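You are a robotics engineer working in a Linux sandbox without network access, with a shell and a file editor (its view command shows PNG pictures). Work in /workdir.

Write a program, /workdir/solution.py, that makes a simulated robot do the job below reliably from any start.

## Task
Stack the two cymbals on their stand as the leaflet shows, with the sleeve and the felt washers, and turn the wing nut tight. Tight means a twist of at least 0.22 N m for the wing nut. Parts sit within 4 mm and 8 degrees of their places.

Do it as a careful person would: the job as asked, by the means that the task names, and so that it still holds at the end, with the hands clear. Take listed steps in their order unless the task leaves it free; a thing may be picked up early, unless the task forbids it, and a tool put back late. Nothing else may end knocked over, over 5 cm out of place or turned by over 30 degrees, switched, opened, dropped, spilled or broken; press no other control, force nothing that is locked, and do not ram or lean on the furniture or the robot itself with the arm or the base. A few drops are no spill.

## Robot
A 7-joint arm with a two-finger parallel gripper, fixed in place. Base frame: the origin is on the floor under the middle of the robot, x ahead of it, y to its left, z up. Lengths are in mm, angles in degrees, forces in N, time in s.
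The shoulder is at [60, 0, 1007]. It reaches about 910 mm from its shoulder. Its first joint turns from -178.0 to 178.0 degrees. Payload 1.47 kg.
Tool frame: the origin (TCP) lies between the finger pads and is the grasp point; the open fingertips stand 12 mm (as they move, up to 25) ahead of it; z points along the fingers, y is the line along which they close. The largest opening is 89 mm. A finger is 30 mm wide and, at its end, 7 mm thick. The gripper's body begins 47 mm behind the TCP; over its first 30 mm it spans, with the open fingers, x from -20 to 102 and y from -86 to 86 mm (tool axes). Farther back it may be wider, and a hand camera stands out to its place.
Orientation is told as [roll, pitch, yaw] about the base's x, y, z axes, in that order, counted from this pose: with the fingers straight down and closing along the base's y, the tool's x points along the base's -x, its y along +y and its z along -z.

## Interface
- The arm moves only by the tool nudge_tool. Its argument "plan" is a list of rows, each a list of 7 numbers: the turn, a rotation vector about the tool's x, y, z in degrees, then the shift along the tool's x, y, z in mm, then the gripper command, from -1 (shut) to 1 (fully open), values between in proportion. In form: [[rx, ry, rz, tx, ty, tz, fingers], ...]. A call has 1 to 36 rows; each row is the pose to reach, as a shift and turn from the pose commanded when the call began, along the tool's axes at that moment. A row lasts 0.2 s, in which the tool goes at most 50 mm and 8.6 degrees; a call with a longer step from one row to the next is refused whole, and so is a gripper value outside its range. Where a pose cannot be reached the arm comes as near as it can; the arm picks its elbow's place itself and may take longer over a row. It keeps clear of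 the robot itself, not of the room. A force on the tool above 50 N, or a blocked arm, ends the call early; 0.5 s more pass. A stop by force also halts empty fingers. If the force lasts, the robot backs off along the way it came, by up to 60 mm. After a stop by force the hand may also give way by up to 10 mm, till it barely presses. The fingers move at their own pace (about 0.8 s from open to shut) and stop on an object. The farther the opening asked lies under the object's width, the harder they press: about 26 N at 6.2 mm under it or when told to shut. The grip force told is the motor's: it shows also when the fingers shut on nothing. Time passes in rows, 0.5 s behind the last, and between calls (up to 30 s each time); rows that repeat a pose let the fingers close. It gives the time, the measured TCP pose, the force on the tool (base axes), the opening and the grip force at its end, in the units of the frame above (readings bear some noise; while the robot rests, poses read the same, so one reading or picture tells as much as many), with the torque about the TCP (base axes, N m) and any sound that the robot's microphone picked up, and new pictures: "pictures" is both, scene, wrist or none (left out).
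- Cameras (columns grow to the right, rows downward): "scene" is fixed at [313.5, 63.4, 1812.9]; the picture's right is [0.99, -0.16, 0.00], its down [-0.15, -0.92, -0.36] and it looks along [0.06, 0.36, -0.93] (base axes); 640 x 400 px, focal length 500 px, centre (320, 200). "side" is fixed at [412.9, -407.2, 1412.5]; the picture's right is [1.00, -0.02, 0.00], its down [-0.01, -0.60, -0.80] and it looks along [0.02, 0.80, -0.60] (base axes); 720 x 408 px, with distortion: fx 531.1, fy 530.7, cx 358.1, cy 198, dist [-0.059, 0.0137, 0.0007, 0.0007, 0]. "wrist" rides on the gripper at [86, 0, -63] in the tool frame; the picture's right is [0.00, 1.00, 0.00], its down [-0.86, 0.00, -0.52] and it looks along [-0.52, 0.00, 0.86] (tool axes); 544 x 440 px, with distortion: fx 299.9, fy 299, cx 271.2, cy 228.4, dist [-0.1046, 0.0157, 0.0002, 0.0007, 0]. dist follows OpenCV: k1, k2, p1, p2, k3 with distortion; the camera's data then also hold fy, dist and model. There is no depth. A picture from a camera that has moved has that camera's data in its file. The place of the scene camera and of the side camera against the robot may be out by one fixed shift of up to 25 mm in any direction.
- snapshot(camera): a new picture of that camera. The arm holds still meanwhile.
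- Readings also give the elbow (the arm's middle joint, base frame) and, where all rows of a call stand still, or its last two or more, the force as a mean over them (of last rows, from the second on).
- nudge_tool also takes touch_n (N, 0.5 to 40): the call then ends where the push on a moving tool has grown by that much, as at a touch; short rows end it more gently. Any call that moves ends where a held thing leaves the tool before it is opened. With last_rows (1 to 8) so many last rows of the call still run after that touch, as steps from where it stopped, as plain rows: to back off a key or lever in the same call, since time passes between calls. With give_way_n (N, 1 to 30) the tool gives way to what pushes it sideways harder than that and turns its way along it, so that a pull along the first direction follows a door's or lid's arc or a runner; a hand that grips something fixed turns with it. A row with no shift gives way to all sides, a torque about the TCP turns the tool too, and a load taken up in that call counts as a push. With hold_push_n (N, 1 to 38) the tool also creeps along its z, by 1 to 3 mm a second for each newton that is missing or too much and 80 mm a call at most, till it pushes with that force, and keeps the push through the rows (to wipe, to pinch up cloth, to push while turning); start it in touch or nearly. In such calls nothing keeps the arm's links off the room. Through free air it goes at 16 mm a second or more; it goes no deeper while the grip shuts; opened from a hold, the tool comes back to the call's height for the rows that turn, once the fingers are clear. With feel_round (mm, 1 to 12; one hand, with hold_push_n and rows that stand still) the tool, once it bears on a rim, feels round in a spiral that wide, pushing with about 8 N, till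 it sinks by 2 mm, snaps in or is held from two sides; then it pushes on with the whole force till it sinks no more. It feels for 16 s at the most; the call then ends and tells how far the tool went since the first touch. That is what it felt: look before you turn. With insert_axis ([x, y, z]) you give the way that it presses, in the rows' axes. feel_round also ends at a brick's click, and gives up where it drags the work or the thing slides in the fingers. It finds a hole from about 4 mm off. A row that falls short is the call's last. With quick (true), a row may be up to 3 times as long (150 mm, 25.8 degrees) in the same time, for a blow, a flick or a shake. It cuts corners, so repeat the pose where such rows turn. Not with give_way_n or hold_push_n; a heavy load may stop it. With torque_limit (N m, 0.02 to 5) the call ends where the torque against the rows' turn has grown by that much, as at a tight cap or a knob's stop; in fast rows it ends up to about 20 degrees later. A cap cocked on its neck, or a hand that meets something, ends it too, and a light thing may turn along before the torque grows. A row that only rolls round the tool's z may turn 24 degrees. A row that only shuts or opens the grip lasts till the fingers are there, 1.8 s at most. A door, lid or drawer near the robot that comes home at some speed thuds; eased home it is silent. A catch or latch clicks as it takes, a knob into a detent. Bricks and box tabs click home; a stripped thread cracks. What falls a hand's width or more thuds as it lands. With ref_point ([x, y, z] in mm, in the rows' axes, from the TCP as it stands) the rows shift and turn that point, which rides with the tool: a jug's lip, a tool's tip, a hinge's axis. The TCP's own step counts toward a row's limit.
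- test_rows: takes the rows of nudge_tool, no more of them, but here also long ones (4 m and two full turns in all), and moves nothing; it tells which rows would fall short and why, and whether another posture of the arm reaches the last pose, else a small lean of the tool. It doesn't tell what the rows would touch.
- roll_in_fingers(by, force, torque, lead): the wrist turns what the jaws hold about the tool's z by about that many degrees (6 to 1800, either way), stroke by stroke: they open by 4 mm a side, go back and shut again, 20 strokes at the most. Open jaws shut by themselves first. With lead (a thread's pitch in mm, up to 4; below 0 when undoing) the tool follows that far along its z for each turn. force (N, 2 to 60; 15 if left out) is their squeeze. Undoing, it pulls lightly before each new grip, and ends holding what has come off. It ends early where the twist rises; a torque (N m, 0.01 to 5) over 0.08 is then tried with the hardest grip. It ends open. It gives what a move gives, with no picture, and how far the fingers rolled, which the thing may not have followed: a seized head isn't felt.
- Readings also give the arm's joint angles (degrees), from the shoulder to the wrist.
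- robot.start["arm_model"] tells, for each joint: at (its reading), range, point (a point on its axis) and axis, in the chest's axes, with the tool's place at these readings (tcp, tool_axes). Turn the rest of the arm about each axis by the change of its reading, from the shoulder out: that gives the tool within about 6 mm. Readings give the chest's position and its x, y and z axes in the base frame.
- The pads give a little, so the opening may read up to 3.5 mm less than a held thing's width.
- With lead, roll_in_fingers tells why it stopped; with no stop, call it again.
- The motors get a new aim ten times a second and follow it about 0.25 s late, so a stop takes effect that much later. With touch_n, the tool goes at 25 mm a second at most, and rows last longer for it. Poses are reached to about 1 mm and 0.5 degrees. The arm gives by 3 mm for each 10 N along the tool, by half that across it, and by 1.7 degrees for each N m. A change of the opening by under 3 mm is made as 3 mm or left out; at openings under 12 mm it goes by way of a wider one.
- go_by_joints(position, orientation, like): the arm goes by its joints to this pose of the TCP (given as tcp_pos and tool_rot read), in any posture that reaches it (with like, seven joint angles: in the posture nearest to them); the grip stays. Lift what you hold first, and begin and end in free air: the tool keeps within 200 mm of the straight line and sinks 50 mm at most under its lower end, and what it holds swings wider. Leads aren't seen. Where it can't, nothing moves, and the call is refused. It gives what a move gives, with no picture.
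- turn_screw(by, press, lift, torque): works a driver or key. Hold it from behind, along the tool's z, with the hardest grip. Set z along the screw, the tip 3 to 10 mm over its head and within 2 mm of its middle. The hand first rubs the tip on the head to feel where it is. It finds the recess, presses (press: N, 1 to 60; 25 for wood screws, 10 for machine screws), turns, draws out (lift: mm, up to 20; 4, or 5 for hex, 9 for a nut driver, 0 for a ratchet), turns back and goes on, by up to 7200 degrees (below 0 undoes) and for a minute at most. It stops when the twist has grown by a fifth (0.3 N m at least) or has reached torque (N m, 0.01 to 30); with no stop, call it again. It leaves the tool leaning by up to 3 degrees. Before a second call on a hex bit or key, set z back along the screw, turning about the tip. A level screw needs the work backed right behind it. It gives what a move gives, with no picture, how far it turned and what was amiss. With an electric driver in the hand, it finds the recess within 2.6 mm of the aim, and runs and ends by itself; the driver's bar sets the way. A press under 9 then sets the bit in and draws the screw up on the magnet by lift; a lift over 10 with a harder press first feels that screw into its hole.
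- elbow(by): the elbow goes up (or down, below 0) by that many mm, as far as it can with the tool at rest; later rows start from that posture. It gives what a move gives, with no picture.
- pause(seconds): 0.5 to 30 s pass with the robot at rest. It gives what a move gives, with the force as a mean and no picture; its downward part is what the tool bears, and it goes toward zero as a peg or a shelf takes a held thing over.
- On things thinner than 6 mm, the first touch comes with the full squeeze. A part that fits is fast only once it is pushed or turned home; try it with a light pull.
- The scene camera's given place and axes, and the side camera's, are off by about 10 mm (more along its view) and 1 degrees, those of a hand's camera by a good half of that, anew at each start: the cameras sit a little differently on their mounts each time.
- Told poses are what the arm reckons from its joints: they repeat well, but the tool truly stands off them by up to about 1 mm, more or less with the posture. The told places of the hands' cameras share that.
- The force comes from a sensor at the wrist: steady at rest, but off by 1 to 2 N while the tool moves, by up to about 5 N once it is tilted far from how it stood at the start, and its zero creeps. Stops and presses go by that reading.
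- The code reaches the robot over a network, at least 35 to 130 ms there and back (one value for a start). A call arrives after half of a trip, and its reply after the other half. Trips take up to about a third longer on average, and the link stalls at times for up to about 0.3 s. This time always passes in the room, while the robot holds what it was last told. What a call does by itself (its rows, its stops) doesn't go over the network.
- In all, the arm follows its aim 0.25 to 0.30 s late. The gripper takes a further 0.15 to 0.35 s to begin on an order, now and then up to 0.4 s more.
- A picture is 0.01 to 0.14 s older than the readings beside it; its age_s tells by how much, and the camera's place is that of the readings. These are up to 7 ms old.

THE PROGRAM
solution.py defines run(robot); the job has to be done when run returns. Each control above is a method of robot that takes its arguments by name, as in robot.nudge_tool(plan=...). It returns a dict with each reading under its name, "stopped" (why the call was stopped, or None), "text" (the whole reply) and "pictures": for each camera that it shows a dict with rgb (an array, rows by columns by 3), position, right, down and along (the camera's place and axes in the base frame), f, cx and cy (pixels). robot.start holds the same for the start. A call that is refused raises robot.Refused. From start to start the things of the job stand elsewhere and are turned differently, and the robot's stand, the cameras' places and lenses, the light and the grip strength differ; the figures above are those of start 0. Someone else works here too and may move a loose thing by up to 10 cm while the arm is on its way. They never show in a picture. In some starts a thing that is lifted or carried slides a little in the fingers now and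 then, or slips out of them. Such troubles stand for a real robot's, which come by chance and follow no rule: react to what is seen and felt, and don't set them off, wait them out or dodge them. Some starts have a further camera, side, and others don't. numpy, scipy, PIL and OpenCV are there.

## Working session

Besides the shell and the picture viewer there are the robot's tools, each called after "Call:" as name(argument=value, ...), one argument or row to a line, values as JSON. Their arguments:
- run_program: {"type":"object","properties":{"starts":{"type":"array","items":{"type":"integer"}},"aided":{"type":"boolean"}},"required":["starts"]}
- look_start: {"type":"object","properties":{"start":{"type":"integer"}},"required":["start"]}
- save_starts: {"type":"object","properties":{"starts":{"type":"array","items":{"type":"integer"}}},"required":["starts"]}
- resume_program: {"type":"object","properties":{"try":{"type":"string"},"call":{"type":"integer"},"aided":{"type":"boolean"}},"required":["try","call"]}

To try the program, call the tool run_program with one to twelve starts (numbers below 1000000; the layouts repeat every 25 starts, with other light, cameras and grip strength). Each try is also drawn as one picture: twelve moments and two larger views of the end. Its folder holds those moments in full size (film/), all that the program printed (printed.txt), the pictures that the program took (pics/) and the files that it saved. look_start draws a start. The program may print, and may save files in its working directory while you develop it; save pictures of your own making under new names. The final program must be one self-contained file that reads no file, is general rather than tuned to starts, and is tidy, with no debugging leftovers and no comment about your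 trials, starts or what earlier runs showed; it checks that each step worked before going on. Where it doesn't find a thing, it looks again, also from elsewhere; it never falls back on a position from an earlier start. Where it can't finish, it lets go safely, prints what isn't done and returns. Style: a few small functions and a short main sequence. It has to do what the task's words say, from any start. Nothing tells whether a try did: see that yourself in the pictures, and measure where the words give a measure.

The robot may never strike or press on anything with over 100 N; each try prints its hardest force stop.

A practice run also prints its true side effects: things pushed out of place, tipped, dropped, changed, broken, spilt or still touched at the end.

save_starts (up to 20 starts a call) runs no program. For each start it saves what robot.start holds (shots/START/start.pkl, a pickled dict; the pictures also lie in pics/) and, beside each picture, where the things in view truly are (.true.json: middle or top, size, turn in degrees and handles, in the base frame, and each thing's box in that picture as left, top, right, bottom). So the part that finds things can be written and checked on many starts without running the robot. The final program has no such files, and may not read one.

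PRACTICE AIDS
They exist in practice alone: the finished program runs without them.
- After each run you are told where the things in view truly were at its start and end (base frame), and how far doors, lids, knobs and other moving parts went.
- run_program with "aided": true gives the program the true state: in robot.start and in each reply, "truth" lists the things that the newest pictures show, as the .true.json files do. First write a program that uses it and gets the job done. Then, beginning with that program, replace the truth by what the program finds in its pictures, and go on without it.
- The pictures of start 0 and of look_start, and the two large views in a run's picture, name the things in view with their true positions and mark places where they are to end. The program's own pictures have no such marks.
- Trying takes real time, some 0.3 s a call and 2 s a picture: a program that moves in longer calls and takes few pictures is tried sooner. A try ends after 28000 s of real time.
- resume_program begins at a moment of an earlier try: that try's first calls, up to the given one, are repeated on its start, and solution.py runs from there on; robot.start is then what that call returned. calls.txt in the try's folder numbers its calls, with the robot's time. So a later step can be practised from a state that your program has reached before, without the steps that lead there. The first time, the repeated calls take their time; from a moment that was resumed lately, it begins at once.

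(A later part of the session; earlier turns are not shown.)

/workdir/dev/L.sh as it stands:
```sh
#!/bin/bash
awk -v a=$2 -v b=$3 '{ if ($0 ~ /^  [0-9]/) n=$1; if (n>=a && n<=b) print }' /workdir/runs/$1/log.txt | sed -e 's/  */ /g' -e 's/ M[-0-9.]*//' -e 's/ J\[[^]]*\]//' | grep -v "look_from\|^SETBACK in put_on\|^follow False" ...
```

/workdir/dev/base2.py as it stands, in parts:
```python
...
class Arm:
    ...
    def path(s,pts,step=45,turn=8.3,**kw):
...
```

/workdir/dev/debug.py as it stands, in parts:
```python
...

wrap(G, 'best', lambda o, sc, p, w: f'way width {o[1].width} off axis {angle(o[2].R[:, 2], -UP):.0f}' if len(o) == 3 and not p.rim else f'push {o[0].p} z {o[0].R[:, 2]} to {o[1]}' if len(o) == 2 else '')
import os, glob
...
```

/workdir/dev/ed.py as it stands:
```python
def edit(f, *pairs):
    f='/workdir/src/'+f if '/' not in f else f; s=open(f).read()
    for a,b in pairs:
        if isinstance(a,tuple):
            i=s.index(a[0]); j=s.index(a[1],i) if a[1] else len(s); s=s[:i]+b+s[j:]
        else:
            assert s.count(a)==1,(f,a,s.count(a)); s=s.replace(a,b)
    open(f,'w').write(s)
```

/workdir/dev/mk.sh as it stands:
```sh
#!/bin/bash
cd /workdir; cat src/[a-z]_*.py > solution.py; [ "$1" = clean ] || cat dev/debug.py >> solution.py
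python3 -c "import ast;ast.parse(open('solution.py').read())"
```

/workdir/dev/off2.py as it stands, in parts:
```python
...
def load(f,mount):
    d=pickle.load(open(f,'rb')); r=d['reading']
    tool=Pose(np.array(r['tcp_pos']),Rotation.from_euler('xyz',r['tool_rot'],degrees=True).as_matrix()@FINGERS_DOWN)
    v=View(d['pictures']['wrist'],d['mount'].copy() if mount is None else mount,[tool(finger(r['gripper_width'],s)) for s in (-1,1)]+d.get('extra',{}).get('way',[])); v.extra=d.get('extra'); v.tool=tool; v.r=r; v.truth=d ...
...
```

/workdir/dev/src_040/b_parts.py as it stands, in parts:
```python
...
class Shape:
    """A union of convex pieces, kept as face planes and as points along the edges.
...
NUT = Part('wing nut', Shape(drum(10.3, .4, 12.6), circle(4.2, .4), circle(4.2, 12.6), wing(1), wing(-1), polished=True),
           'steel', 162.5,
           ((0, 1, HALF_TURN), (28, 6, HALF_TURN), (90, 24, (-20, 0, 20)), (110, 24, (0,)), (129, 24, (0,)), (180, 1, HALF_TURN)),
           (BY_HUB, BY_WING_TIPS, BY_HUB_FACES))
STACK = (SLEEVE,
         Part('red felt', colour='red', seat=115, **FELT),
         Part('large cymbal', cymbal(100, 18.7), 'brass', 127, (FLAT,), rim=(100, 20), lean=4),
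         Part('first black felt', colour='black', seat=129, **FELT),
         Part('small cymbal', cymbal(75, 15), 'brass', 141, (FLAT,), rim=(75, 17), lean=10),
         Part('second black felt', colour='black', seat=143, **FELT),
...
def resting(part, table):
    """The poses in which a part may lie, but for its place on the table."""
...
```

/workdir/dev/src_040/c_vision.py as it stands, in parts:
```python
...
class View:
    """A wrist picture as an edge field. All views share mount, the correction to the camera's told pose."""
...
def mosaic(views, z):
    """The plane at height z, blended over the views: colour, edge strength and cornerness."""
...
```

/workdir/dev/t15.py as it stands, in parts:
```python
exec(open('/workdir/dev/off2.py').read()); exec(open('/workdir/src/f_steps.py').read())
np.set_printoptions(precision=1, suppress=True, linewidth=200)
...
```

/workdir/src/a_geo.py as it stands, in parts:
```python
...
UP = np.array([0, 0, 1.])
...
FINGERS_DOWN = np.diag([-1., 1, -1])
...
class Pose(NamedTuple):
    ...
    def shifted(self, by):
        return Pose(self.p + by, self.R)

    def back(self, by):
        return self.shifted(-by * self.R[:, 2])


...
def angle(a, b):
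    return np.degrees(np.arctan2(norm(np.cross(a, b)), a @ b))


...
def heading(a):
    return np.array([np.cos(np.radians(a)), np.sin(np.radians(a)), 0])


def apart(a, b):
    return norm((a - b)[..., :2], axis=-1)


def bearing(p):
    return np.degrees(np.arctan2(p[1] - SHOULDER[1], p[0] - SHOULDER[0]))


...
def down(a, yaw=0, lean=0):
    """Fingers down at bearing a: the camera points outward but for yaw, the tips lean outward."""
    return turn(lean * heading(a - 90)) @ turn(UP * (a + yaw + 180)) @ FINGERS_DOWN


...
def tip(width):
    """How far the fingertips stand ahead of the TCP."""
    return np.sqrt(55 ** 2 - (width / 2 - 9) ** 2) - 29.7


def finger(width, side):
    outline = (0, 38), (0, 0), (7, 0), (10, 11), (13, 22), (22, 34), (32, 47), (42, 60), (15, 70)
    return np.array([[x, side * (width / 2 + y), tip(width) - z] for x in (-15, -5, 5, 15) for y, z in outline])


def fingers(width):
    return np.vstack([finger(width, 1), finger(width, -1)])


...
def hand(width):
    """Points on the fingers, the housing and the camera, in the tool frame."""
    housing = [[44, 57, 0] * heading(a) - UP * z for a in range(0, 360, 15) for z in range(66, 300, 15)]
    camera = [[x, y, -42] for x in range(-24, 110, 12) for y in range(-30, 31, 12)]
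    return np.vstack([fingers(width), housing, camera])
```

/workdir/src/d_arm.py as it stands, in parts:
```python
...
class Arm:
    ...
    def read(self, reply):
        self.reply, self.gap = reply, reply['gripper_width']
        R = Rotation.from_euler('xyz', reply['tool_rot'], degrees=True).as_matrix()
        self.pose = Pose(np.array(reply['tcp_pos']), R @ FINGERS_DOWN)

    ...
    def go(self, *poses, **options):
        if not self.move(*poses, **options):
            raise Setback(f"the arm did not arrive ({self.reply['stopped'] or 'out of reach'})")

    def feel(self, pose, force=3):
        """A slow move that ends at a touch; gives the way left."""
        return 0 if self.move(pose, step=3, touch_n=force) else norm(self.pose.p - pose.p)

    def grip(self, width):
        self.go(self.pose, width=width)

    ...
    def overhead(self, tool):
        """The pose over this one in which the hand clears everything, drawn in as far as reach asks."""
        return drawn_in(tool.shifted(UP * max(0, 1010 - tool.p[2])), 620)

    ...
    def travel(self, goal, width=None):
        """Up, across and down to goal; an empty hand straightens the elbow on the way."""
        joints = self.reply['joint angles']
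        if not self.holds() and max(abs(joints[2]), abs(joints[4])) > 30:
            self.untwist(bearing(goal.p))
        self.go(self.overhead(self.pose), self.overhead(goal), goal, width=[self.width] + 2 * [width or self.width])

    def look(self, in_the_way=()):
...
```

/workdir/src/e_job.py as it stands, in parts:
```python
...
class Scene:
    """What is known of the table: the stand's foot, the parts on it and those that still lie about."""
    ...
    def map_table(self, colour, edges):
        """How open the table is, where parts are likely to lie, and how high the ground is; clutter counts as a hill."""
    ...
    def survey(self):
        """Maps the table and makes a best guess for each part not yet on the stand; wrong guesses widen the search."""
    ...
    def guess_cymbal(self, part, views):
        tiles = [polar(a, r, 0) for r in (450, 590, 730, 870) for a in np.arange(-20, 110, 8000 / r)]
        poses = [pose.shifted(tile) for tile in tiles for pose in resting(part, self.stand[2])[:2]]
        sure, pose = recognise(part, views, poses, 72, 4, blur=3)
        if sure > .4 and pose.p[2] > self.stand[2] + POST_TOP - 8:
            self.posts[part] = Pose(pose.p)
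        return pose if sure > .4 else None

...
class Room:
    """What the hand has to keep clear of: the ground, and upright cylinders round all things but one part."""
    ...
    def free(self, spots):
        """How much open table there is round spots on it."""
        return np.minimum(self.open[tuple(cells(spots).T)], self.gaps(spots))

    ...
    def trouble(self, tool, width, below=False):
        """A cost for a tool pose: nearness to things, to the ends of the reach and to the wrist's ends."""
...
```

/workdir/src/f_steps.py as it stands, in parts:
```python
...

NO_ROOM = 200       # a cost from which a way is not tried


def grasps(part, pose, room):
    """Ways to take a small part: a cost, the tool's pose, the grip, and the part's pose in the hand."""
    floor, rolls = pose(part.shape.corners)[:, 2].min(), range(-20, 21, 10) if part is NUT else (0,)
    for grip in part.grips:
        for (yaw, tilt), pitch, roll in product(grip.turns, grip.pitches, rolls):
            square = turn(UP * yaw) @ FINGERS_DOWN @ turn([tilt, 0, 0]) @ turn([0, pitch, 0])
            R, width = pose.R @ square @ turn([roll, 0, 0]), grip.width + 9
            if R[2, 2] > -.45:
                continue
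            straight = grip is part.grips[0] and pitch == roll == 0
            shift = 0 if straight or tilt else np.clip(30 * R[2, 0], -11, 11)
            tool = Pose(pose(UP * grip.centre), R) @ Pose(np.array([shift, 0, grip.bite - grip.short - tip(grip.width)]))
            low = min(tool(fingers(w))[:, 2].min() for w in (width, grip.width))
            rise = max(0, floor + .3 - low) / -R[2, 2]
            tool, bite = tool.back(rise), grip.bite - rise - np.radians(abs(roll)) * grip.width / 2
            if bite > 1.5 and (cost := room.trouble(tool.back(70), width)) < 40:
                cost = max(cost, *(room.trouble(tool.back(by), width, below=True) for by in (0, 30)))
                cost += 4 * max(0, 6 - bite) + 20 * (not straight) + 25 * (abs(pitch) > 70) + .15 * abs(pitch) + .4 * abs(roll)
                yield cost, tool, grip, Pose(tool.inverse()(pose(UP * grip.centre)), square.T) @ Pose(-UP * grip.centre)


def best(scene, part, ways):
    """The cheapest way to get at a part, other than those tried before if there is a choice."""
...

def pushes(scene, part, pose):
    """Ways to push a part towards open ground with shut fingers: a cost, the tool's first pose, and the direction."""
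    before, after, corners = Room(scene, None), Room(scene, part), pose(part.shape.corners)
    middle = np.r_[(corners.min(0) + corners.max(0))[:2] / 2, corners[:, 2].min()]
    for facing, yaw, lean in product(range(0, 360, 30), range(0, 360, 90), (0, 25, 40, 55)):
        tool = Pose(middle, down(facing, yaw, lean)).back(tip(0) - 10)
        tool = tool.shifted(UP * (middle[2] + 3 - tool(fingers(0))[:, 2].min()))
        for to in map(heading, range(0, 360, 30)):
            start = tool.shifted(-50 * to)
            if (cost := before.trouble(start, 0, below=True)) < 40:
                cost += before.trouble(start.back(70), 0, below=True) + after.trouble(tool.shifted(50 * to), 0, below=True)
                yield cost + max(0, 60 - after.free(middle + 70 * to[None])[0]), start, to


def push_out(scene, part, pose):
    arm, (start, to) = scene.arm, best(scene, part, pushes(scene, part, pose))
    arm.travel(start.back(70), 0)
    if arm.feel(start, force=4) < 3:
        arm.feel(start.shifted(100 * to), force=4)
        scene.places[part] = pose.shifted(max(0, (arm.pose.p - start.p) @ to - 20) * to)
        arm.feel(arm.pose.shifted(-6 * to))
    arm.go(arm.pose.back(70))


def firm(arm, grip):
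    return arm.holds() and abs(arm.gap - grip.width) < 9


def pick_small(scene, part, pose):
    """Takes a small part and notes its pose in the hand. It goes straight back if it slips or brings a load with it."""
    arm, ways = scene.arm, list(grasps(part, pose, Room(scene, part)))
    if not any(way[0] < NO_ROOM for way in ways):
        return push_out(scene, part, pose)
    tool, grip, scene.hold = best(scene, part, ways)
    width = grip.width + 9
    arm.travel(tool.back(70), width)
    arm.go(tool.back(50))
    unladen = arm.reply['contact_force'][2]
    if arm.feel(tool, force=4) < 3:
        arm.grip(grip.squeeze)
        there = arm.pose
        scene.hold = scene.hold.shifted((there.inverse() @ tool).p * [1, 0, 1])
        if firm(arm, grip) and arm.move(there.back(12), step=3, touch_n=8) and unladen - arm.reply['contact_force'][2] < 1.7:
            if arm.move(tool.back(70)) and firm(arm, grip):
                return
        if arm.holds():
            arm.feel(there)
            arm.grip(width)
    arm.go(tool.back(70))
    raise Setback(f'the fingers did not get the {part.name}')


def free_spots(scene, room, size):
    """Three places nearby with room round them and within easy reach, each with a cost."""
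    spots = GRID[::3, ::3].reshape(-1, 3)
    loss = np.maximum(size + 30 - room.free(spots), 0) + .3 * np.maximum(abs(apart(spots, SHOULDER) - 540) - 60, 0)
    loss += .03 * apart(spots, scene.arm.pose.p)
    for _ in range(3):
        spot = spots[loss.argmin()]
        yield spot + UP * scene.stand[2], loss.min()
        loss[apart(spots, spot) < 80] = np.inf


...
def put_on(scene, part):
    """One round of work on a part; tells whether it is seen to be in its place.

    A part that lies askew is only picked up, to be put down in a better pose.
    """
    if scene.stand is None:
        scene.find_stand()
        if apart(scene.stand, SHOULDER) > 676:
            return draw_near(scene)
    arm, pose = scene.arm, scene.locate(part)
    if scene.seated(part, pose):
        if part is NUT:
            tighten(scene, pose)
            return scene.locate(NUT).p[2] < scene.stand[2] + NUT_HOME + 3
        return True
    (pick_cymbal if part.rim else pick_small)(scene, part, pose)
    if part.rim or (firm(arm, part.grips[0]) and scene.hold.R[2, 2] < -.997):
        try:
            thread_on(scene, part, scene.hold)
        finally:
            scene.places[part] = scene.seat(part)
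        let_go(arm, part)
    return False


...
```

```bash
cd /workdir; cat > dev/t24.py <<'E'
import re,glob,sys,types,pickle,time
src=''.join(open(f).read() for f in sorted(glob.glob('src/[a-z]_*.py'))); exec(src)
np.set_printoptions(precision=1,suppress=True)
d=sys.argv[1]; V=[]; mount=np.zeros(6)
for f in sorted(glob.glob(f'runs/{d}/*survey.pkl'))[:5]:
    e=pickle.load(open(f,'rb')); r=e['reading']; mount[:]=e['mount']
    tool=Pose(np.array(r['tcp_pos']),Rotation.from_euler('xyz',r['tool_rot'],degrees=True).as_matrix()@FINGERS_DOWN)
    V.append(View(e['pictures']['wrist'],mount,[tool(finger(r['gripper_width'],s)) for s in (-1,1)]))
sc=Scene(None); sc.stand=e['extra']['stand']; sc.map_table(*mosaic(V,749)[:2])
for p in STACK[2],STACK[4]: sc.guess_cymbal(p,V)
for p in STACK[:6]: sc.done.append(p); sc.stack=Shape(*sc.stack.pieces,*(q+UP*p.seat for q in p.shape.pieces))
rng=np.random.default_rng(0); a0=bearing(sc.stand)
for part in NUT,STACK[5]:
  P=[p for p in resting(part,sc.stand[2]) if p(part.shape.corners)[:,2].min()<sc.stand[2]+1]
  for r in 55,108,135:
    out=[]
    for a in range(0,360,60):
        pose=P[rng.integers(len(P)) if part is NUT else 0].shifted(sc.stand*[1,1,0]+r*heading(a0+a)+UP*(9 if r<80 else 0)); sc.places={part:pose}
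        g=min([w[0] for w in grasps(part,pose,Room(sc,part))],default=999); t=time.time()
        s=''
        if g>=100:
            w=min(pushes(sc,part,pose),key=lambda w:w[0],default=None)
            s='none' if w is None else f'{w[0]:.0f} lean{angle(w[1].R[:,2],-UP):.0f} r{apart(pose.p+70*w[2],sc.stand):.0f} {time.time()-t:.1f}s'
        out.append(f'{a}:{g:.0f} {s}')
    print(part.name[:6],r,' | '.join(out))
E
python3 dev/t24.py 040_start276; python3 dev/t24.py 040_start280
```

```text
wing n 55 0:999 189 lean0 r124 1.7s | 60:999 107 lean55 r102 1.8s | 120:999 176 lean55 r53 1.9s | 180:999 171 lean55 r80 2.0s | 240:999 157 lean55 r80 1.8s | 300:999 167 lean55 r74 1.7s
wing n 108 0:999 121 lean55 r140 1.3s | 60:44  | 120:109 36 lean40 r140 2.0s | 180:45  | 240:999 18 lean40 r146 2.1s | 300:101 36 lean40 r140 1.5s
wing n 135 0:50  | 60:999 2 lean25 r171 2.1s | 120:71  | 180:35  | 240:66  | 300:999 2 lean25 r164 1.8s
second 55 0:999 192 lean0 r124 1.5s | 60:999 161 lean55 r80 1.6s | 120:99  | 180:999 174 lean55 r80 1.8s | 240:99  | 300:999 167 lean55 r74 1.6s
second 108 0:110 113 lean55 r140 1.3s | 60:41  | 120:36  | 180:54  | 240:36  | 300:40 
second 135 0:20  | 60:20  | 120:22  | 180:36  | 240:22  | 300:20 
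wing n 55 0:999 273 lean0 r90 0.9s | 60:999 159 lean55 r88 1.3s | 120:999 166 lean55 r63 1.5s | 180:999 158 lean55 r90 1.6s | 240:999 164 lean55 r90 1.6s | 300:999 152 lean55 r90 1.2s
wing n 108 0:999 131 lean55 r130 0.6s | 60:124 42 lean55 r128 1.0s | 120:100 40 lean40 r128 1.7s | 180:35  | 240:999 25 lean40 r156 1.9s | 300:999 48 lean55 r130 1.0s
wing n 135 0:999 inf lean55 r181 0.4s | 60:999 12 lean40 r151 1.1s | 120:72  | 180:30  | 240:29  | 300:999 26 lean55 r181 0.9s
second 55 0:999 inf lean0 r125 0.8s | 60:999 153 lean55 r88 1.1s | 120:99  | 180:98  | 240:99  | 300:999 152 lean55 r90 1.1s
second 108 0:999 128 lean55 r128 0.6s | 60:79  | 120:36  | 180:44  | 240:36  | 300:80 
second 135 0:999 none | 60:34  | 120:22  | 180:20  | 240:21  | 300:34 
```

```bash
cd /workdir; python3 - <<'E'
import sys; sys.path.insert(0,'dev')
from ed import edit
edit('f_steps.py',
 (('''            start = tool.shifted(-50 * to)''', 'def firm('), '''            start = tool.shifted(-50 * to)
            if before.trouble(start.back(110), 0) < 40:
                cost = max(before.trouble(start, 0, below=True), before.trouble(start.back(50), 0, below=True),
                           after.trouble(tool, 0, below=True), after.trouble(tool.shifted(50 * to), 0, below=True))
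                yield 4 * cost + max(0, 60 - after.free(middle + 70 * to[None])[0]), start, to


def push_out(scene, part, pose):
    arm, (start, to) = scene.arm, best(scene, part, pushes(scene, part, pose))
    arm.travel(start.back(110), 0)
    if arm.feel(start, force=4) < 3:
        pushed = 70 - arm.feel(start.shifted(100 * to), force=4)
        scene.places[part] = pose.shifted(max(0, pushed) * to)
        arm.go(start, step=10)
    arm.go(start.back(110), step=20)


'''))
E
python3 dev/t24.py 040_start276; python3 dev/t24.py 040_start280;  python3 dev/t24.py 040_start279
```

```text
wing n 55 0:999 336 lean55 r123 2.1s | 60:999 302 lean55 r117 2.7s | 120:999 334 lean55 r80 2.5s | 180:999 343 lean55 r117 3.0s | 240:999 319 lean55 r102 2.7s | 300:999 344 lean55 r114 2.2s
wing n 108 0:999 207 lean0 r117 2.2s | 60:44  | 120:109 37 lean40 r140 3.6s | 180:45  | 240:999 19 lean40 r146 3.9s | 300:101 147 lean55 r140 2.6s
wing n 135 0:50  | 60:999 3 lean25 r171 3.6s | 120:71  | 180:35  | 240:66  | 300:999 3 lean25 r164 3.1s
second 55 0:999 341 lean55 r117 1.8s | 60:999 320 lean55 r102 2.1s | 120:99  | 180:999 342 lean55 r117 2.8s | 240:99  | 300:999 344 lean55 r114 1.9s
second 108 0:110 206 lean0 r117 2.0s | 60:41  | 120:36  | 180:54  | 240:36  | 300:40 
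second 135 0:20  | 60:20  | 120:22  | 180:36  | 240:22  | 300:20 
wing n 55 0:999 387 lean55 r121 0.9s | 60:999 337 lean55 r121 1.7s | 120:999 326 lean55 r88 2.2s | 180:999 321 lean55 r109 2.7s | 240:999 322 lean55 r109 2.3s | 300:999 338 lean55 r121 1.3s
wing n 108 0:999 374 lean40 r156 0.7s | 60:124 45 lean55 r128 1.5s | 120:100 41 lean40 r128 3.0s | 180:35  | 240:999 27 lean40 r156 3.3s | 300:999 159 lean55 r130 1.5s
wing n 135 0:999 353 lean25 r151 0.7s | 60:999 15 lean40 r151 1.8s | 120:72  | 180:30  | 240:29  | 300:999 29 lean55 r181 1.4s
second 55 0:999 413 lean55 r109 0.7s | 60:999 338 lean55 r121 1.3s | 120:99  | 180:98  | 240:99  | 300:999 338 lean55 r121 1.2s
second 108 0:999 362 lean55 r155 0.7s | 60:79  | 120:36  | 180:44  | 240:36  | 300:80 
second 135 0:999 325 lean25 r151 0.6s | 60:34  | 120:22  | 180:20  | 240:21  | 300:34 
wing n 55 0:999 339 lean55 r120 2.0s | 60:999 314 lean55 r111 2.4s | 120:999 322 lean55 r92 2.4s | 180:999 343 lean55 r120 2.9s | 240:999 326 lean55 r92 2.7s | 300:999 315 lean55 r106 2.1s
wing n 108 0:999 207 lean0 r124 2.2s | 60:55  | 120:90  | 180:46  | 240:999 29 lean40 r133 3.9s | 300:999 164 lean55 r124 2.4s
wing n 135 0:93  | 60:999 12 lean25 r157 3.2s | 120:69  | 180:31  | 240:29  | 300:999 17 lean25 r147 2.8s
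second 55 0:999 339 lean55 r120 1.7s | 60:999 311 lean55 r111 2.0s | 120:99  | 180:999 336 lean55 r111 2.8s | 240:99  | 300:999 315 lean55 r106 2.0s
second 108 0:999 200 lean0 r124 1.9s | 60:46  | 120:36  | 180:52  | 240:36  | 300:46 
second 135 0:20  | 60:20  | 120:22  | 180:37  | 240:22  | 300:20 
```

```bash
cd /workdir; dev/mk.sh; echo "040_start276 6" > dev/resume.txt
```

```text
(no output)
```

Call:
resume_program(
  try="040_start276",
  call=370,
  aided=true,
)

```text
start 276: the program ran to its end; ended at 1189 s after 219 calls; force stops 0; side effects: none; picture: runs/041_start276/film.png
truly, at the start (base frame, mm): cymbal stand middle [457.0, 346.0, 823.0], turned -32.0 degrees; cymbal sleeve middle [537.0, 15.0, 762.0], turned 131.0 degrees; red felt washer middle [251.0, 457.0, 754.0], turned -137.0 degrees; large cymbal middle [247.0, 609.0, 800.0], turned -44.0 degrees; black felt washer middle [173.0, 395.0, 753.0], turned -164.0 degrees; small cymbal middle [709.0, 190.0, 801.0], turned -49.0 degrees; black felt washer middle [28.0, 616.0, 746.0], turned -6.0 degrees; wing nut middle [771.0, 92.0, 756.0], turned 128.0 degrees; felt board middle [216.0, 577.0, 779.0], turned -44.0 degrees
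truly, at the end (base frame, mm): cymbal stand middle [456.0, 346.0, 823.0], turned -32.0 degrees; cymbal sleeve middle [456.0, 347.0, 867.0], turned 162.0 degrees; red felt washer middle [456.0, 347.0, 861.0], turned 145.0 degrees; large cymbal middle [455.0, 347.0, 857.0], turned -45.0 degrees; black felt washer middle [456.0, 348.0, 874.0], turned 177.0 degrees; small cymbal middle [456.0, 347.0, 872.0], turned 1.0 degrees; black felt washer middle [455.0, 348.0, 888.0], turned -58.0 degrees; wing nut middle [456.0, 346.0, 905.0], turned 0.0 degrees; cymbal board middle [667.0, 154.0, 779.0], turned -49.0 degrees; cymbal leaflet middle [671.0, 630.0, 873.0], turned -40.0 degrees; felt board middle [216.0, 577.0, 779.0], turned -43.0 degrees
wing nut: the wing nut was not where it was expected
```

```bash
cd /workdir; rm dev/resume.txt; dev/L.sh 041_start276 0 135 330 | grep -v "untwist\|attempt" | sed -e 's/stopped in row \([0-9]*\): the held[^|]*/LEFT\1 /' | cut -c1-165 | head -75
```

```text
 0 695s __init__ [550.5 296.6 931.5] tw[ 0 0 130] F[-0.3, 0.7, 0.1] w88.8/0.0 
== wing nut
survey wing nu[551. 296. 749.]
recognise 0.36 [550.9 297. 752.1] tilt 90.9
located wing nut [550.9 297. 751.4] err [-0.4 0.7 1.2] tilt 90.9/90 roll 18
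push [508.9 251.5 767.2] z [-0.3 0.6 -0.8] to [0.9 0.5 0. ]
 19 741s push_out [544. 190.2 852. ] tw[40 -3 -8] F[0.0, 1.0, -0.2] w88.8/0.1 
 20 746s push_out [522.2 230.3 795.9] tw[40 -1 -3] F[0.3, -0.7, 0.9] w88.8/0.8 TOUCH 
 21 748s push_out [544. 191. 851.4] tw[40 -3 -8] F[-0.1, 0.8, -0.1] w88.8/0.1 
== wing nut
recognise 0.37 [551. 296.9 752.3] tilt 89.7
located wing nut [551. 296.9 751.2] err [-0.4 0.7 1.3] tilt 89.7/90 roll 19
push [510.2 249.3 770.3] z [-0.4 0.7 -0.6] to [0.9 0.5 0. ]
 30 773s push_out [554.2 171.3 832.5] tw[ 48 40 -92] F[-0.1, 0.7, -0.4] w88.8/0.0 
 31 781s push_out [511.8 247.3 771.9] tw[ 43 43 -84] F[-0.2, 0.7, -0.4] w88.8/0.0 
 32 782s push_out [510.2 249.2 770.6] tw[ 43 43 -83] F[-0.3, 0.8, -0.6] w88.8/0.1 
 33 790s push_out [597.4 298.9 769.8] tw[ 43 43 -83] F[-0.4, 0.8, -0.4] w88.8/0.0 
 34 793s push_out [509.6 249.7 769.6] tw[ 43 42 -83] F[-0.3, 1.0, -0.4] w88.8/0.1 
 35 795s push_out [556.2 171.3 834.1] tw[ 48 40 -92] F[-0.2, 0.7, -0.6] w88.8/0.1 
== wing nut
recognise 0.05 [632.5 336. 761.8] tilt 176.7
SETBACK in locate the wing nut was not where it was expected
== wing nut
survey wing nu[558. 299. 764.]
recognise 0.38 [556.7 300.9 752.1] tilt 94.7
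located wing nut [556.7 300.9 752.9] err [-0.3 0.4 2. ] tilt 94.7/90 roll -21
way width 12.2 off axis 90
 62 850s pick_small [592.3 286.7 843.9] tw[ 10 -20 27] F[-0.1, 0.3, -0.1] w21.3/0.0 | [557.0, 289.0, 750.0] t90 hand [ 1.7 5.3 100.2]
 63 851s pick_small [586.3 288.3 827. ] tw[ 10 -20 28] F[-0.2, 0.5, 0.1] w21.3/0.1 | [557.0, 289.0, 750.0] t90 hand [ 1. 5.6 82.2]
 64 856s pick_small [567.3 292.6 779.3] tw[ 11 -19 29] F[-0.1, 0.5, 0.1] w21.3/0.0 | [557.0, 289.0, 750.0] t90 hand [ 1. 6.3 30.6]
 65 857s pick_small [567.3 292.6 779.3] tw[ 11 -19 29] F[-0.1, 0.3, 0.2] w13.2/28.5 | [557.0, 290.0, 750.0] t89 hand [ 1. 5.3 30.7]
 66 859s pick_small [571.4 291.6 790.4] tw[ 11 -20 29] F[-0.1, 0.5, -0.3] w13.2/28.5 | [562.0, 289.0, 761.0] t89 hand [ 1.9 5.3 30.5]
 67 860s pick_small [593.6 286.3 845.3] tw[ 10 -20 27] F[-0.2, 0.3, -0.3] w13.2/28.2 | [584.0, 283.0, 816.0] t89 hand [ 1.7 5.7 30.4]
 68 866s set_down [385.7 500.3 795.5] tw[-54 21 -40] F[0.3, 0.2, -0.4] w13.2/27.9 | [414.0, 507.0, 783.0] t29 hand [ 1.7 5.2 31.2]
 69 869s set_down [386.8 500.3 767.8] tw[-54 21 -40] F[0.1, 0.2, 0.5] w13.2/27.9 TOUCH | [415.0, 507.0, 755.0] t30 hand [ 1.7 5.1 31.2]
 70 870s set_down [387.1 500.3 768.5] tw[-54 21 -40] F[0.9, 0.4, 2.1] w18.1/0.0 | [414.0, 507.0, 755.0] t27 hand [ 1.9 3.8 30.5]
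 71 872s set_down [365.6 496.6 768. ] tw[-54 21 -38] F[0.8, 1.1, 1.8] w18.1/0.0 | [408.0, 506.0, 752.0] t0 hand [ 1.7 10.3 45.1]
 72 874s set_down [307.6 486. 805.4] tw[-55 18 -34] F[0.2, 0.2, -0.2] w18.4/0.1 | [408.0, 506.0, 752.0] t0 hand [ 1.9 11.4 114.9]
== wing nut
recognise 0.51 [406.9 506.4 740.9] tilt 1.0
located wing nut [407.1 506.3 740.5] err [-0.9 0.3 0. ] tilt 0.0/0 roll 0
way width 21 off axis 0
 81 894s pick_small [407.5 506. 837.9] tw[ 0 0 -41] F[0.0, 0.4, 0.4] w29.7/0.0 | [408.0, 506.0, 752.0] t0 hand [ 0.1 0.3 85.9]
 82 895s pick_small [406.6 506.4 818.8] tw[ 0 0 -41] F[-0.1, 0.6, 0.0] w29.7/0.2 | [408.0, 506.0, 752.0] t0 hand [-0.4 1.2 66.8]
 83 899s pick_small [407.4 506.5 768.4] tw[ 0 0 -41] F[-0.3, 0.6, 0.4] w29.7/0.1 | [408.0, 506.0, 752.0] t0 hand [-0.6 0.6 16.4]
 84 900s pick_small [407.4 506.5 768.6] tw[ 0 0 -41] F[-0.2, 0.6, 0.5] w20.8/27.7 | [407.0, 506.0, 752.0] t0 hand [-0.5 -0.4 16.6]
 85 902s pick_small [407.6 506.2 780.6] tw[ 0 0 -41] F[0.1, 0.4, -0.2] w20.8/28.0 | [408.0, 506.0, 763.0] t0 hand [-0.3 0.5 17.6]
 86 903s pick_small [407. 506.7 838.5] tw[ 0 0 -41] F[-0.4, 0.2, -0.1] w20.8/27.8 | [407.0, 506.0, 821.0] t1 hand [-0.6 -0.1 17.5]
 87 907s hover_over_rod [454.4 345.8 965.2] tw[ 0 0 -120] F[0.0, 0.4, 0.1] w20.8/27.9 | [455.0, 346.0, 948.0] t1 hand [-0.5 0.4 17.2]
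 89 908s onto_rod [457.7 351.3 960.7] tw[ 0 0 -120] F[-0.3, 0.3, 0.0] w20.8/27.4 | [459.0, 351.0, 944.0] t1 hand [-1.3 0.1 16.7]
 90 911s onto_rod [457. 351.9 935.4] tw[ 0 0 -120] F[-0.1, 0.5, 1.0] w20.8/28.0 TOUCH | [458.0, 352.0, 918.0] t1 hand [-0.9 0.4 17.4]
 91 912s tap_past [455.3 346.2 938.5] tw[ 0 0 -120] F[-0.1, 0.6, 0.1] w20.8/27.8 | [456.0, 346.0, 922.0] t1 hand [-0.8 0. 16.5]
 92 914s tap_past [455.7 346.5 930.9] tw[ 0 0 -120] F[0.0, 0.6, 1.0] w20.8/28.1 TOUCH | [457.0, 346.0, 914.0] t0 hand [-1.4 -0.1 16.9]
 93 920s thread_on [456.6 345.3 930.1] tw[ 0 0 110] F[1.8, -1.1, 2.8] w20.8/27.8 | [457.0, 346.0, 913.0] t0 hand [-0.5 -0.6 17.1]
 94 923s let_go [456.5 345.3 930. ] tw[ 0 0 110] F[-0.3, 0.6, 0.2] w61.6/0.0 | [457.0, 346.0, 913.0] t0 hand [-0.5 -0.7 17. ]
 95 924s let_go [456. 345.8 970. ] tw[ 0 0 110] F[-0.2, 0.5, 0.3] w61.6/0.1 | [457.0, 346.0, 913.0] t0 hand [ 0.2 -0.8 57. ]
== wing nut
recognise 0.51 [455.8 346.9 902.6] tilt 0.8
located wing nut [455.8 346.7 902.6] err [-1.2 0.7 1.1] tilt 0.0/0 roll 0
 102 942s tighten [455.1 346.7 955.4] tw[ 0 0 -70] F[-0.1, 0.5, 0.3] w62.1/0.0 | [457.0, 346.0, 913.0] t0 hand [-1.3 1.5 42.4]
 103 943s tighten [456.3 345.7 925. ] tw[ 0 0 -70] F[0.1, 0.6, 0.1] w62.1/0.2 | [457.0, 346.0, 913.0] t0 hand [ 0.1 0.8 12. ]
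 104 944s tighten [455.4 346.4 925.4] tw[ 0 0 -70] F[0.0, 0.7, 0.4] w62.1/0.1 | [457.0, 346.0, 913.0] t0 hand [-0.9 1.3 12.4]
 105 945s tighten [455.6 347.6 925.4] tw[ 0 0 -70] F[2.3, 1.7, 0.7] w20.8/27.6 | [457.0, 346.0, 913.0] t0 hand [-2. 0.7 12.4]
 106 950s tighten [457.4 344.9 924.7] tw[ 0 0 90] F[3.1, -2.2, 0.4] w20.8/28.6 | [457.0, 346.0, 913.0] t0 hand [-1.1 -0.4 11.7]
 107 953s tighten [457.3 345. 924.8] tw[ 0 0 90] F[-0.2, 0.6, 0.4] w62.4/0.1 | [457.0, 346.0, 913.0] t0 hand [-0.9 -0.4 11.8]
 108 958s tighten [453.4 349. 924.6] tw[ 0 0 -90] F[-0.2, 0.5, 0.4] w62.4/0.0 | [457.0, 346.0, 913.0] t0 hand [-4.7 0.8 11.6]
 109 959s tighten [455.7 346.6 925.7] tw[ 0 0 -90] F[0.0, 0.5, 0.2] w62.4/0.0 | [457.0, 346.0, 913.0] t0 hand [-1.4 0.6 12.7]
 110 960s tighten [455.8 346.7 925.7] tw[ 0 0 -90] F[0.6, 1.3, 0.1] w20.8/27.6 | [457.0, 346.0, 913.0] t0 hand [-1.4 0.4 12.7]
 111 966s tighten [456.8 345.7 925.3] tw[-1 0 90] F[2.5, 0.7, 0.3] w20.8/27.5 | [457.0, 346.0, 912.0] t0 hand [-0.2 -0.4 13.3]
 112 967s tighten [455.6 346.1 924.8] tw[-1 0 90] F[0.0, 0.7, 0.5] w61.6/0.1 | [457.0, 346.0, 912.0] t0 hand [ 0.9 -1.1 12.8]
 113 972s tighten [455.7 347. 925.5] tw[ 0 0 -90] F[0.0, 0.7, 0.1] w62.1/0.0 | [457.0, 346.0, 912.0] t0 hand [-1.6 0.3 13.5]
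 114 974s tighten [455.4 345.8 925.6] tw[ 0 0 -90] F[0.1, 0.4, 0.2] w62.1/0.1 | [457.0, 346.0, 912.0] t0 hand [-0.9 1.3 13.6]
 115 975s tighten [456. 346.5 925.2] tw[ 0 0 -90] F[1.3, 1.8, 0.9] w20.8/28.0 | [457.0, 346.0, 912.0] t0 hand [-1. 0.4 13.2]
 116 981s tighten [456.6 346. 924.5] tw[ 0 0 90] F[2.8, 0.7, 1.0] w20.8/27.3 | [457.0, 346.0, 911.0] t0 hand [ 0.2 -0.3 13.5]
 117 982s tighten [455.2 345.9 923.6] tw[ 0 0 90] F[0.0, 0.5, 0.1] w62.4/0.1 | [457.0, 346.0, 911.0] t0 hand [ 1.1 -1.5 12.6]
```

```bash
cd /workdir; python3 - <<'E'
import sys; sys.path.insert(0,'dev')
from ed import edit
edit('d_arm.py', ('''        self.go(self.overhead(self.pose), self.overhead(goal), goal, width=[self.width] + 2 * [width or self.width])
''', '''        width = self.width if width is None else width
        self.go(self.overhead(self.pose), self.overhead(goal), goal, width=[self.width, width, width])
'''))
E
dev/mk.sh; echo "040_start276 6" > dev/resume.txt; touch dev/short.txt
```

```text
(no output)
```

Call:
resume_program(
  try="040_start276",
  call=370,
  aided=true,
)

```text
start 276: the program ran to its end; ended at 929 s after 105 calls; force stops 0; side effects: none; picture: runs/042_start276/film.png
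truly, at the start (base frame, mm): cymbal stand middle [457.0, 346.0, 823.0], turned -32.0 degrees; cymbal sleeve middle [537.0, 15.0, 762.0], turned 131.0 degrees; red felt washer middle [251.0, 457.0, 754.0], turned -137.0 degrees; large cymbal middle [247.0, 609.0, 800.0], turned -44.0 degrees; black felt washer middle [173.0, 395.0, 753.0], turned -164.0 degrees; small cymbal middle [709.0, 190.0, 801.0], turned -49.0 degrees; black felt washer middle [28.0, 616.0, 746.0], turned -6.0 degrees; wing nut middle [771.0, 92.0, 756.0], turned 128.0 degrees; felt board middle [216.0, 577.0, 779.0], turned -44.0 degrees
truly, at the end (base frame, mm): cymbal stand middle [457.0, 346.0, 823.0], turned -32.0 degrees; large cymbal middle [455.0, 346.0, 858.0], turned -38.0 degrees; small cymbal middle [455.0, 346.0, 873.0], turned 8.0 degrees; black felt washer middle [456.0, 347.0, 889.0], turned -55.0 degrees; wing nut middle [457.0, 346.0, 913.0], turned 111.0 degrees; cymbal board middle [667.0, 154.0, 779.0], turned -49.0 degrees; cymbal leaflet middle [671.0, 630.0, 873.0], turned -40.0 degrees; felt board middle [216.0, 577.0, 779.0], turned -43.0 degrees
wing nut: the fingers did not get the wing nut
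wing nut: the fingers did not get the wing nut
```

```bash
cd /workdir; rm dev/resume.txt dev/short.txt; dev/L.sh 042_start276 0 75 330 | grep -v "untwist\|attempt" | sed -e 's/stopped in row \([0-9]*\): the held[^|]*/LEFT\1 /' | cut -c1-150 | head -48
```

```text
 0 695s __init__ [550.5 296.6 931.5] tw[ 0 0 130] F[-0.3, 0.7, 0.1] w88.8/0.0 
== wing nut
survey wing nu[549. 296. 749.]
recognise 0.38 [550. 297.2 751.7] tilt 91.5
located wing nut [550. 297.2 751.7] err [-0.8 0.9 1.4] tilt 91.5/90 roll 21
push [508.9 251.9 767.2] z [-0.3 0.6 -0.8] to [0.9 0.5 0. ]
 19 741s push_out [542.9 190.4 851.4] tw[40 -3 -8] F[-0.3, 1.0, 0.1] w0.0/22.3 | [549.0, 285.0, 750.0] t90 hand [ 52.9 4.2 128.3]
 20 749s push_out [509.7 250.6 769.8] tw[40 0 -1] F[-0.3, 0.7, 0.1] w0.0/22.3 | [549.0, 285.0, 750.0] t90 hand [51.2 5.1 21.7]
 21 750s push_out [510. 251.8 767.4] tw[40 0 -1] F[-0.2, 0.8, 0.0] w0.0/22.0 | [549.0, 285.0, 750.0] t90 hand [50.3 4.2 19.5]
 22 758s push_out [595.4 302.1 766.6] tw[40 0 0] F[-0.2, 0.7, -0.1] w0.0/22.1 | [606.0, 320.0, 750.0] t90 hand [18.2 2.7 19.2]
 23 761s push_out [509.2 252. 767.5] tw[40 0 -1] F[0.3, 1.1, -0.1] w0.0/22.3 | [606.0, 320.0, 750.0] t90 hand [117.8 3.3 20.6]
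 24 763s push_out [543.7 190.2 851.3] tw[40 -3 -8] F[-0.4, 0.8, -0.3] w0.0/21.7 | [606.0, 320.0, 750.0] t90 hand [119.5 2.6 129.2]
== wing nut
recognise 0.37 [613.7 326.4 749.5] tilt 86.0
located wing nut [613.7 326.4 751.2] err [-1.7 -0.1 2. ] tilt 86.0/90 roll 21
way width 12.2 off axis 90
 33 780s pick_small [592.9 356.3 843.1] tw[-20 13 88] F[-0.3, 0.5, 0.5] w21.3/0.0 | [606.0, 320.0, 750.0] t90 hand [ 0.7 2.6 100.7]
 34 781s pick_small [596.6 349.2 825.9] tw[-20 14 87] F[-0.2, 0.4, 0.5] w21.3/0.1 | [606.0, 320.0, 750.0] t90 hand [-0.7 3.4 81.8]
 35 785s pick_small [604.2 333. 779.3] tw[-19 14 85] F[1.8, 0.0, 1.3] w21.3/0.1 | [606.0, 320.0, 750.0] t90 hand [ 0.2 3.7 31.9]
 36 787s pick_small [604.3 333.8 779.8] tw[-20 14 85] F[0.3, 0.3, 1.1] w13.2/27.8 | [606.0, 320.0, 750.0] t90 hand [ 0.4 4.2 32.6]
 37 789s pick_small [604.1 335.3 789.8] tw[-20 14 85] F[5.9, -0.7, -1.8] w13.2/27.8 | [606.0, 322.0, 760.0] t90 hand [ 0.2 3.8 32.5]
 38 790s pick_small [601.7 336. 781.1] tw[-20 14 85] F[0.0, 0.6, 1.2] w13.2/27.5 | [604.0, 322.0, 752.0] t90 hand [ 1.1 3.9 32.1]
 39 792s pick_small [603.6 334.6 780.5] tw[-20 14 85] F[2.8, -0.2, 0.3] w20.8/0.0 | [604.0, 323.0, 750.0] t90 hand [-2.2 4. 32.3]
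 40 793s pick_small [597.5 353.3 845.2] tw[-20 14 87] F[12.4, -0.7, 0.2] w19.7/0.0 | [604.0, 323.0, 750.0] t90 hand [-8.2 5. 99.7]
== wing nut
recognise 0.36 [611.9 329.5 751. ] tilt 84.3
located wing nut [611.9 329.5 751.1] err [-1.7 0.3 2.2] tilt 84.3/90 roll 10
way width 12.2 off axis 90
 49 813s pick_small [605.4 345.6 848.2] tw[-12 3 88] F[0.0, 0.4, 0.0] w21.3/0.0 | [604.0, 323.0, 750.0] t90 hand [ 0.9 3.5 100.7]
 50 814s pick_small [605.8 342.3 831.1] tw[-12 3 89] F[-0.1, 0.4, 0.1] w21.3/0.0 | [604.0, 323.0, 750.0] t90 hand [ 1.8 3.8 83.3]
 51 818s pick_small [606.3 331.2 780. ] tw[-12 4 87] F[-0.3, 0.5, 0.4] w21.3/0.1 | [604.0, 323.0, 750.0] t90 hand [ 0.3 3.5 31. ]
 52 819s pick_small [606.4 331.3 780.2] tw[-12 4 87] F[-0.1, 0.4, 0.8] w13.2/28.0 | [604.0, 323.0, 750.0] t90 hand [ 0.3 3.6 31.2]
 53 821s pick_small [606. 333.6 792.4] tw[-12 4 87] F[-0.1, 0.5, -0.2] w13.2/28.0 | [603.0, 325.0, 762.0] t90 hand [ 0.2 4.3 31.4]
 54 822s pick_small [605.6 345.3 849.5] tw[-12 3 89] F[0.2, 0.3, 0.2] w0.0/21.9 LEFT3 | [602.0, 331.0, 750.0] t90 hand [ -7.2 1. 100.3]
 55 823s pick_small [605.7 345.4 849.4] tw[-12 3 89] F[-0.2, 0.3, 0.1] w0.0/21.9 | [602.0, 331.0, 750.0] t90 hand [ -7.2 1.1 100.2]
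== wing nut
recognise 0.40 [610.5 336.9 750.4] tilt 84.7
located wing nut [610.5 336.9 751.1] err [-1.4 0.1 2.1] tilt 84.7/90 roll -14
way width 12.2 off axis 90
 64 843s pick_small [624.9 317.1 847.4] tw[ 6 -15 89] F[0.1, 0.3, -0.3] w21.3/0.1 | [602.0, 331.0, 750.0] t90 hand [ 0.7 3.1 101. ]
 65 844s pick_small [621. 321. 828.7] tw[ 7 -15 90] F[-0.2, 0.7, 0.0] w21.6/0.1 | [602.0, 331.0, 750.0] t90 hand [ 1.8 4.4 81.4]
 66 848s pick_small [610.6 328.8 779.8] tw[ 7 -15 91] F[0.2, 0.7, 0.2] w21.6/0.1 | [602.0, 331.0, 750.0] t90 hand [ 1.3 3.5 30.9]
 67 850s pick_small [610.6 328.7 779.8] tw[ 7 -15 91] F[0.0, 0.7, 0.2] w13.2/27.7 | [601.0, 331.0, 750.0] t90 hand [ 0.7 4.2 31.1]
 68 851s pick_small [613.3 327.1 791.8] tw[ 7 -15 90] F[-0.1, 0.6, -0.3] w13.2/27.8 | [604.0, 330.0, 762.0] t90 hand [ 0.3 3.7 31.1]
 69 852s pick_small [624.6 317.4 847.8] tw[ 7 -15 89] F[-0.5, 0.4, -0.7] w13.2/27.8 | [615.0, 319.0, 818.0] t90 hand [ 1.2 4.6 31. ]
 70 860s set_down [387.1 501.1 797.3] tw[-54 22 -39] F[0.2, 0.0, -0.2] w13.2/27.3 | [415.0, 507.0, 784.0] t39 hand [ 1. 4.4 31.1]
 71 863s set_down [386.6 501.1 768.7] tw[-54 21 -39] F[0.4, 0.5, 0.3] w13.2/28.3 TOUCH | [414.0, 507.0, 756.0] t37 hand [ 1.1 4.5 30.4]
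 72 864s set_down [386.4 501. 768.9] tw[-54 21 -39] F[0.4, 0.4, 1.0] w18.4/0.2 | [412.0, 507.0, 755.0] t30 hand [ 1.5 2.6 29.6]
```

```bash
cd /workdir; python3 - <<'E'
import sys; sys.path.insert(0,'dev')
from ed import edit
edit('a_geo.py', ("camera = [[x, y, -42] for x in range(-24, 110, 12) for y in range(-30, 31, 12)]", "camera = list(product(range(-24, 110, 12), range(-30, 31, 12), (-42, -60, -78)))"))
edit('f_steps.py',
 ('NO_ROOM = 200       # a cost from which a way is not tried\n', 'CRAMPED, NO_ROOM = 100, 200     # costs: from the first a part may be pushed instead, from the second a way is not tried\n'),
 (('def pushes(', 'def firm('), '''def pushes(scene, part, pose):
    """Ways to push a part over the table into the open with shut fingers: a cost, the tool's first pose, the direction."""
    before, after, corners = Room(scene, None), Room(scene, part), pose(part.shape.corners)
    middle = np.r_[(corners.min(0) + corners.max(0))[:2] / 2, scene.stand[2]]
    for to in map(heading, range(0, 360, 30)):
        free = after.free(middle + 70 * to[None])[0]
        if free < 20 or corners[:, 2].min() > middle[2] + 4:
            continue
        for facing, yaw, lean in product(range(0, 360, 30), range(0, 360, 90), (0, 25, 40, 55)):
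            tool = Pose(middle, down(facing, yaw, lean)).back(tip(0) - 10)
            tool = tool.shifted(UP * (middle[2] + 3 - tool(fingers(0))[:, 2].min()))
            start = tool.shifted(-50 * to)
            cost = max(before.trouble(start.back(110), 0), *(before.trouble(start.back(by), 0, below=True) for by in (0, 50)),
                       *(after.trouble(tool.shifted(by * to), 0, below=True) for by in (0, 50)))
            yield CRAMPED + 3 * cost + max(0, 60 - free) / 2, start, to


def push_out(scene, part, start, to):
    arm = scene.arm
    arm.travel(start.back(110), 0)
    if arm.feel(start, force=4) < 3:
        pushed = max(0, 70 - arm.feel(start.shifted(100 * to)))
        scene.places[part] = scene.places[part].shifted(pushed * to)
        arm.go(start, step=10)
    arm.go(start.back(110), step=20)


'''),
 (('def pick_small(', '    arm.travel(tool.back(70), width)'), '''def pick_small(scene, part, tool, grip, hold):
    """Takes a small part and notes its pose in the hand. It goes straight back if it slips or brings a load with it."""
    arm, width, scene.hold = scene.arm, grip.width + 9, hold
'''),
 ('scene.hold = scene.hold.shifted(', 'scene.hold = hold.shifted('),
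 ('def free_spots(', '''def take_small(scene, part, pose):
    ways = list(grasps(part, pose, Room(scene, part)))
    if all(way[0] > CRAMPED for way in ways):
        ways += pushes(scene, part, pose)
    way = best(scene, part, ways)
    (pick_small if isinstance(way[1], Grip) else push_out)(scene, part, *way)


def free_spots('''),
 ('(pick_cymbal if part.rim else pick_small)(scene, part, pose)', '(pick_cymbal if part.rim else take_small)(scene, part, pose)'),
 ('for by in (0, 30)))', 'for by in (0, 35)))'),
)
edit('/workdir/dev/debug.py', ("f'way width {o[1].width} off axis", "f'way cost {min(x[0] for x in w if x[1] is o[0]):.0f} width {o[1].width} off axis"))
edit('/workdir/dev/t24.py', ("for r in 55,108,135:", "for r in 108,135,160:"))
E
dev/mk.sh; python3 dev/t24.py 040_start276; python3 dev/t24.py 040_start280;  python3 dev/t24.py 040_start279
```

```text
wing n 108 0:75  | 60:29  | 120:999 123 lean40 r140 4.5s | 180:79  | 240:76  | 300:59 
wing n 135 0:78  | 60:26  | 120:48  | 180:35  | 240:999 102 lean25 r171 2.1s | 300:77 
wing n 160 0:31  | 60:999 101 lean0 r194 4.0s | 120:71  | 180:37  | 240:24  | 300:103 102 lean25 r187 2.2s
second 108 0:110 321 lean55 r167 3.2s | 60:41  | 120:36  | 180:54  | 240:36  | 300:40 
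second 135 0:20  | 60:20  | 120:22  | 180:36  | 240:22  | 300:20 
second 160 0:4  | 60:4  | 120:4  | 180:10  | 240:5  | 300:4 
wing n 108 0:999 363 lean40 r130 2.0s | 60:999 112 lean55 r155 3.2s | 120:999 121 lean40 r128 4.0s | 180:39  | 240:65  | 300:999 123 lean55 r130 2.2s
wing n 135 0:999 343 lean25 r153 1.4s | 60:40  | 120:47  | 180:24  | 240:999 107 lean25 r151 4.4s | 300:999 114 lean55 r181 1.2s
wing n 160 0:999 503 lean40 r174 0.7s | 60:999 115 lean25 r138 1.4s | 120:72  | 180:30  | 240:24  | 300:103 108 lean40 r176 1.0s
second 108 0:999 369 lean40 r155 2.0s | 60:79  | 120:36  | 180:44  | 240:36  | 300:80 
second 135 0:999 340 lean25 r151 1.0s | 60:34  | 120:22  | 180:20  | 240:21  | 300:34 
second 160 0:inf 349 lean25 r174 1.1s | 60:30  | 120:4  | 180:4  | 240:4  | 300:30 
wing n 108 0:999 321 lean55 r158 3.4s | 60:38  | 120:999 115 lean40 r152 4.2s | 180:48  | 240:70  | 300:69 
wing n 135 0:75  | 60:28  | 120:49  | 180:35  | 240:999 111 lean25 r157 3.6s | 300:165 111 lean40 r177 1.7s
wing n 160 0:106 107 lean25 r144 2.1s | 60:999 110 lean0 r144 2.2s | 120:70  | 180:31  | 240:23  | 300:97 
second 108 0:999 240 lean0 r124 3.7s | 60:46  | 120:36  | 180:52  | 240:36  | 300:46 
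second 135 0:20  | 60:20  | 120:22  | 180:37  | 240:22  | 300:20 
second 160 0:10  | 60:4  | 120:4  | 180:8  | 240:5  | 300:5 
```

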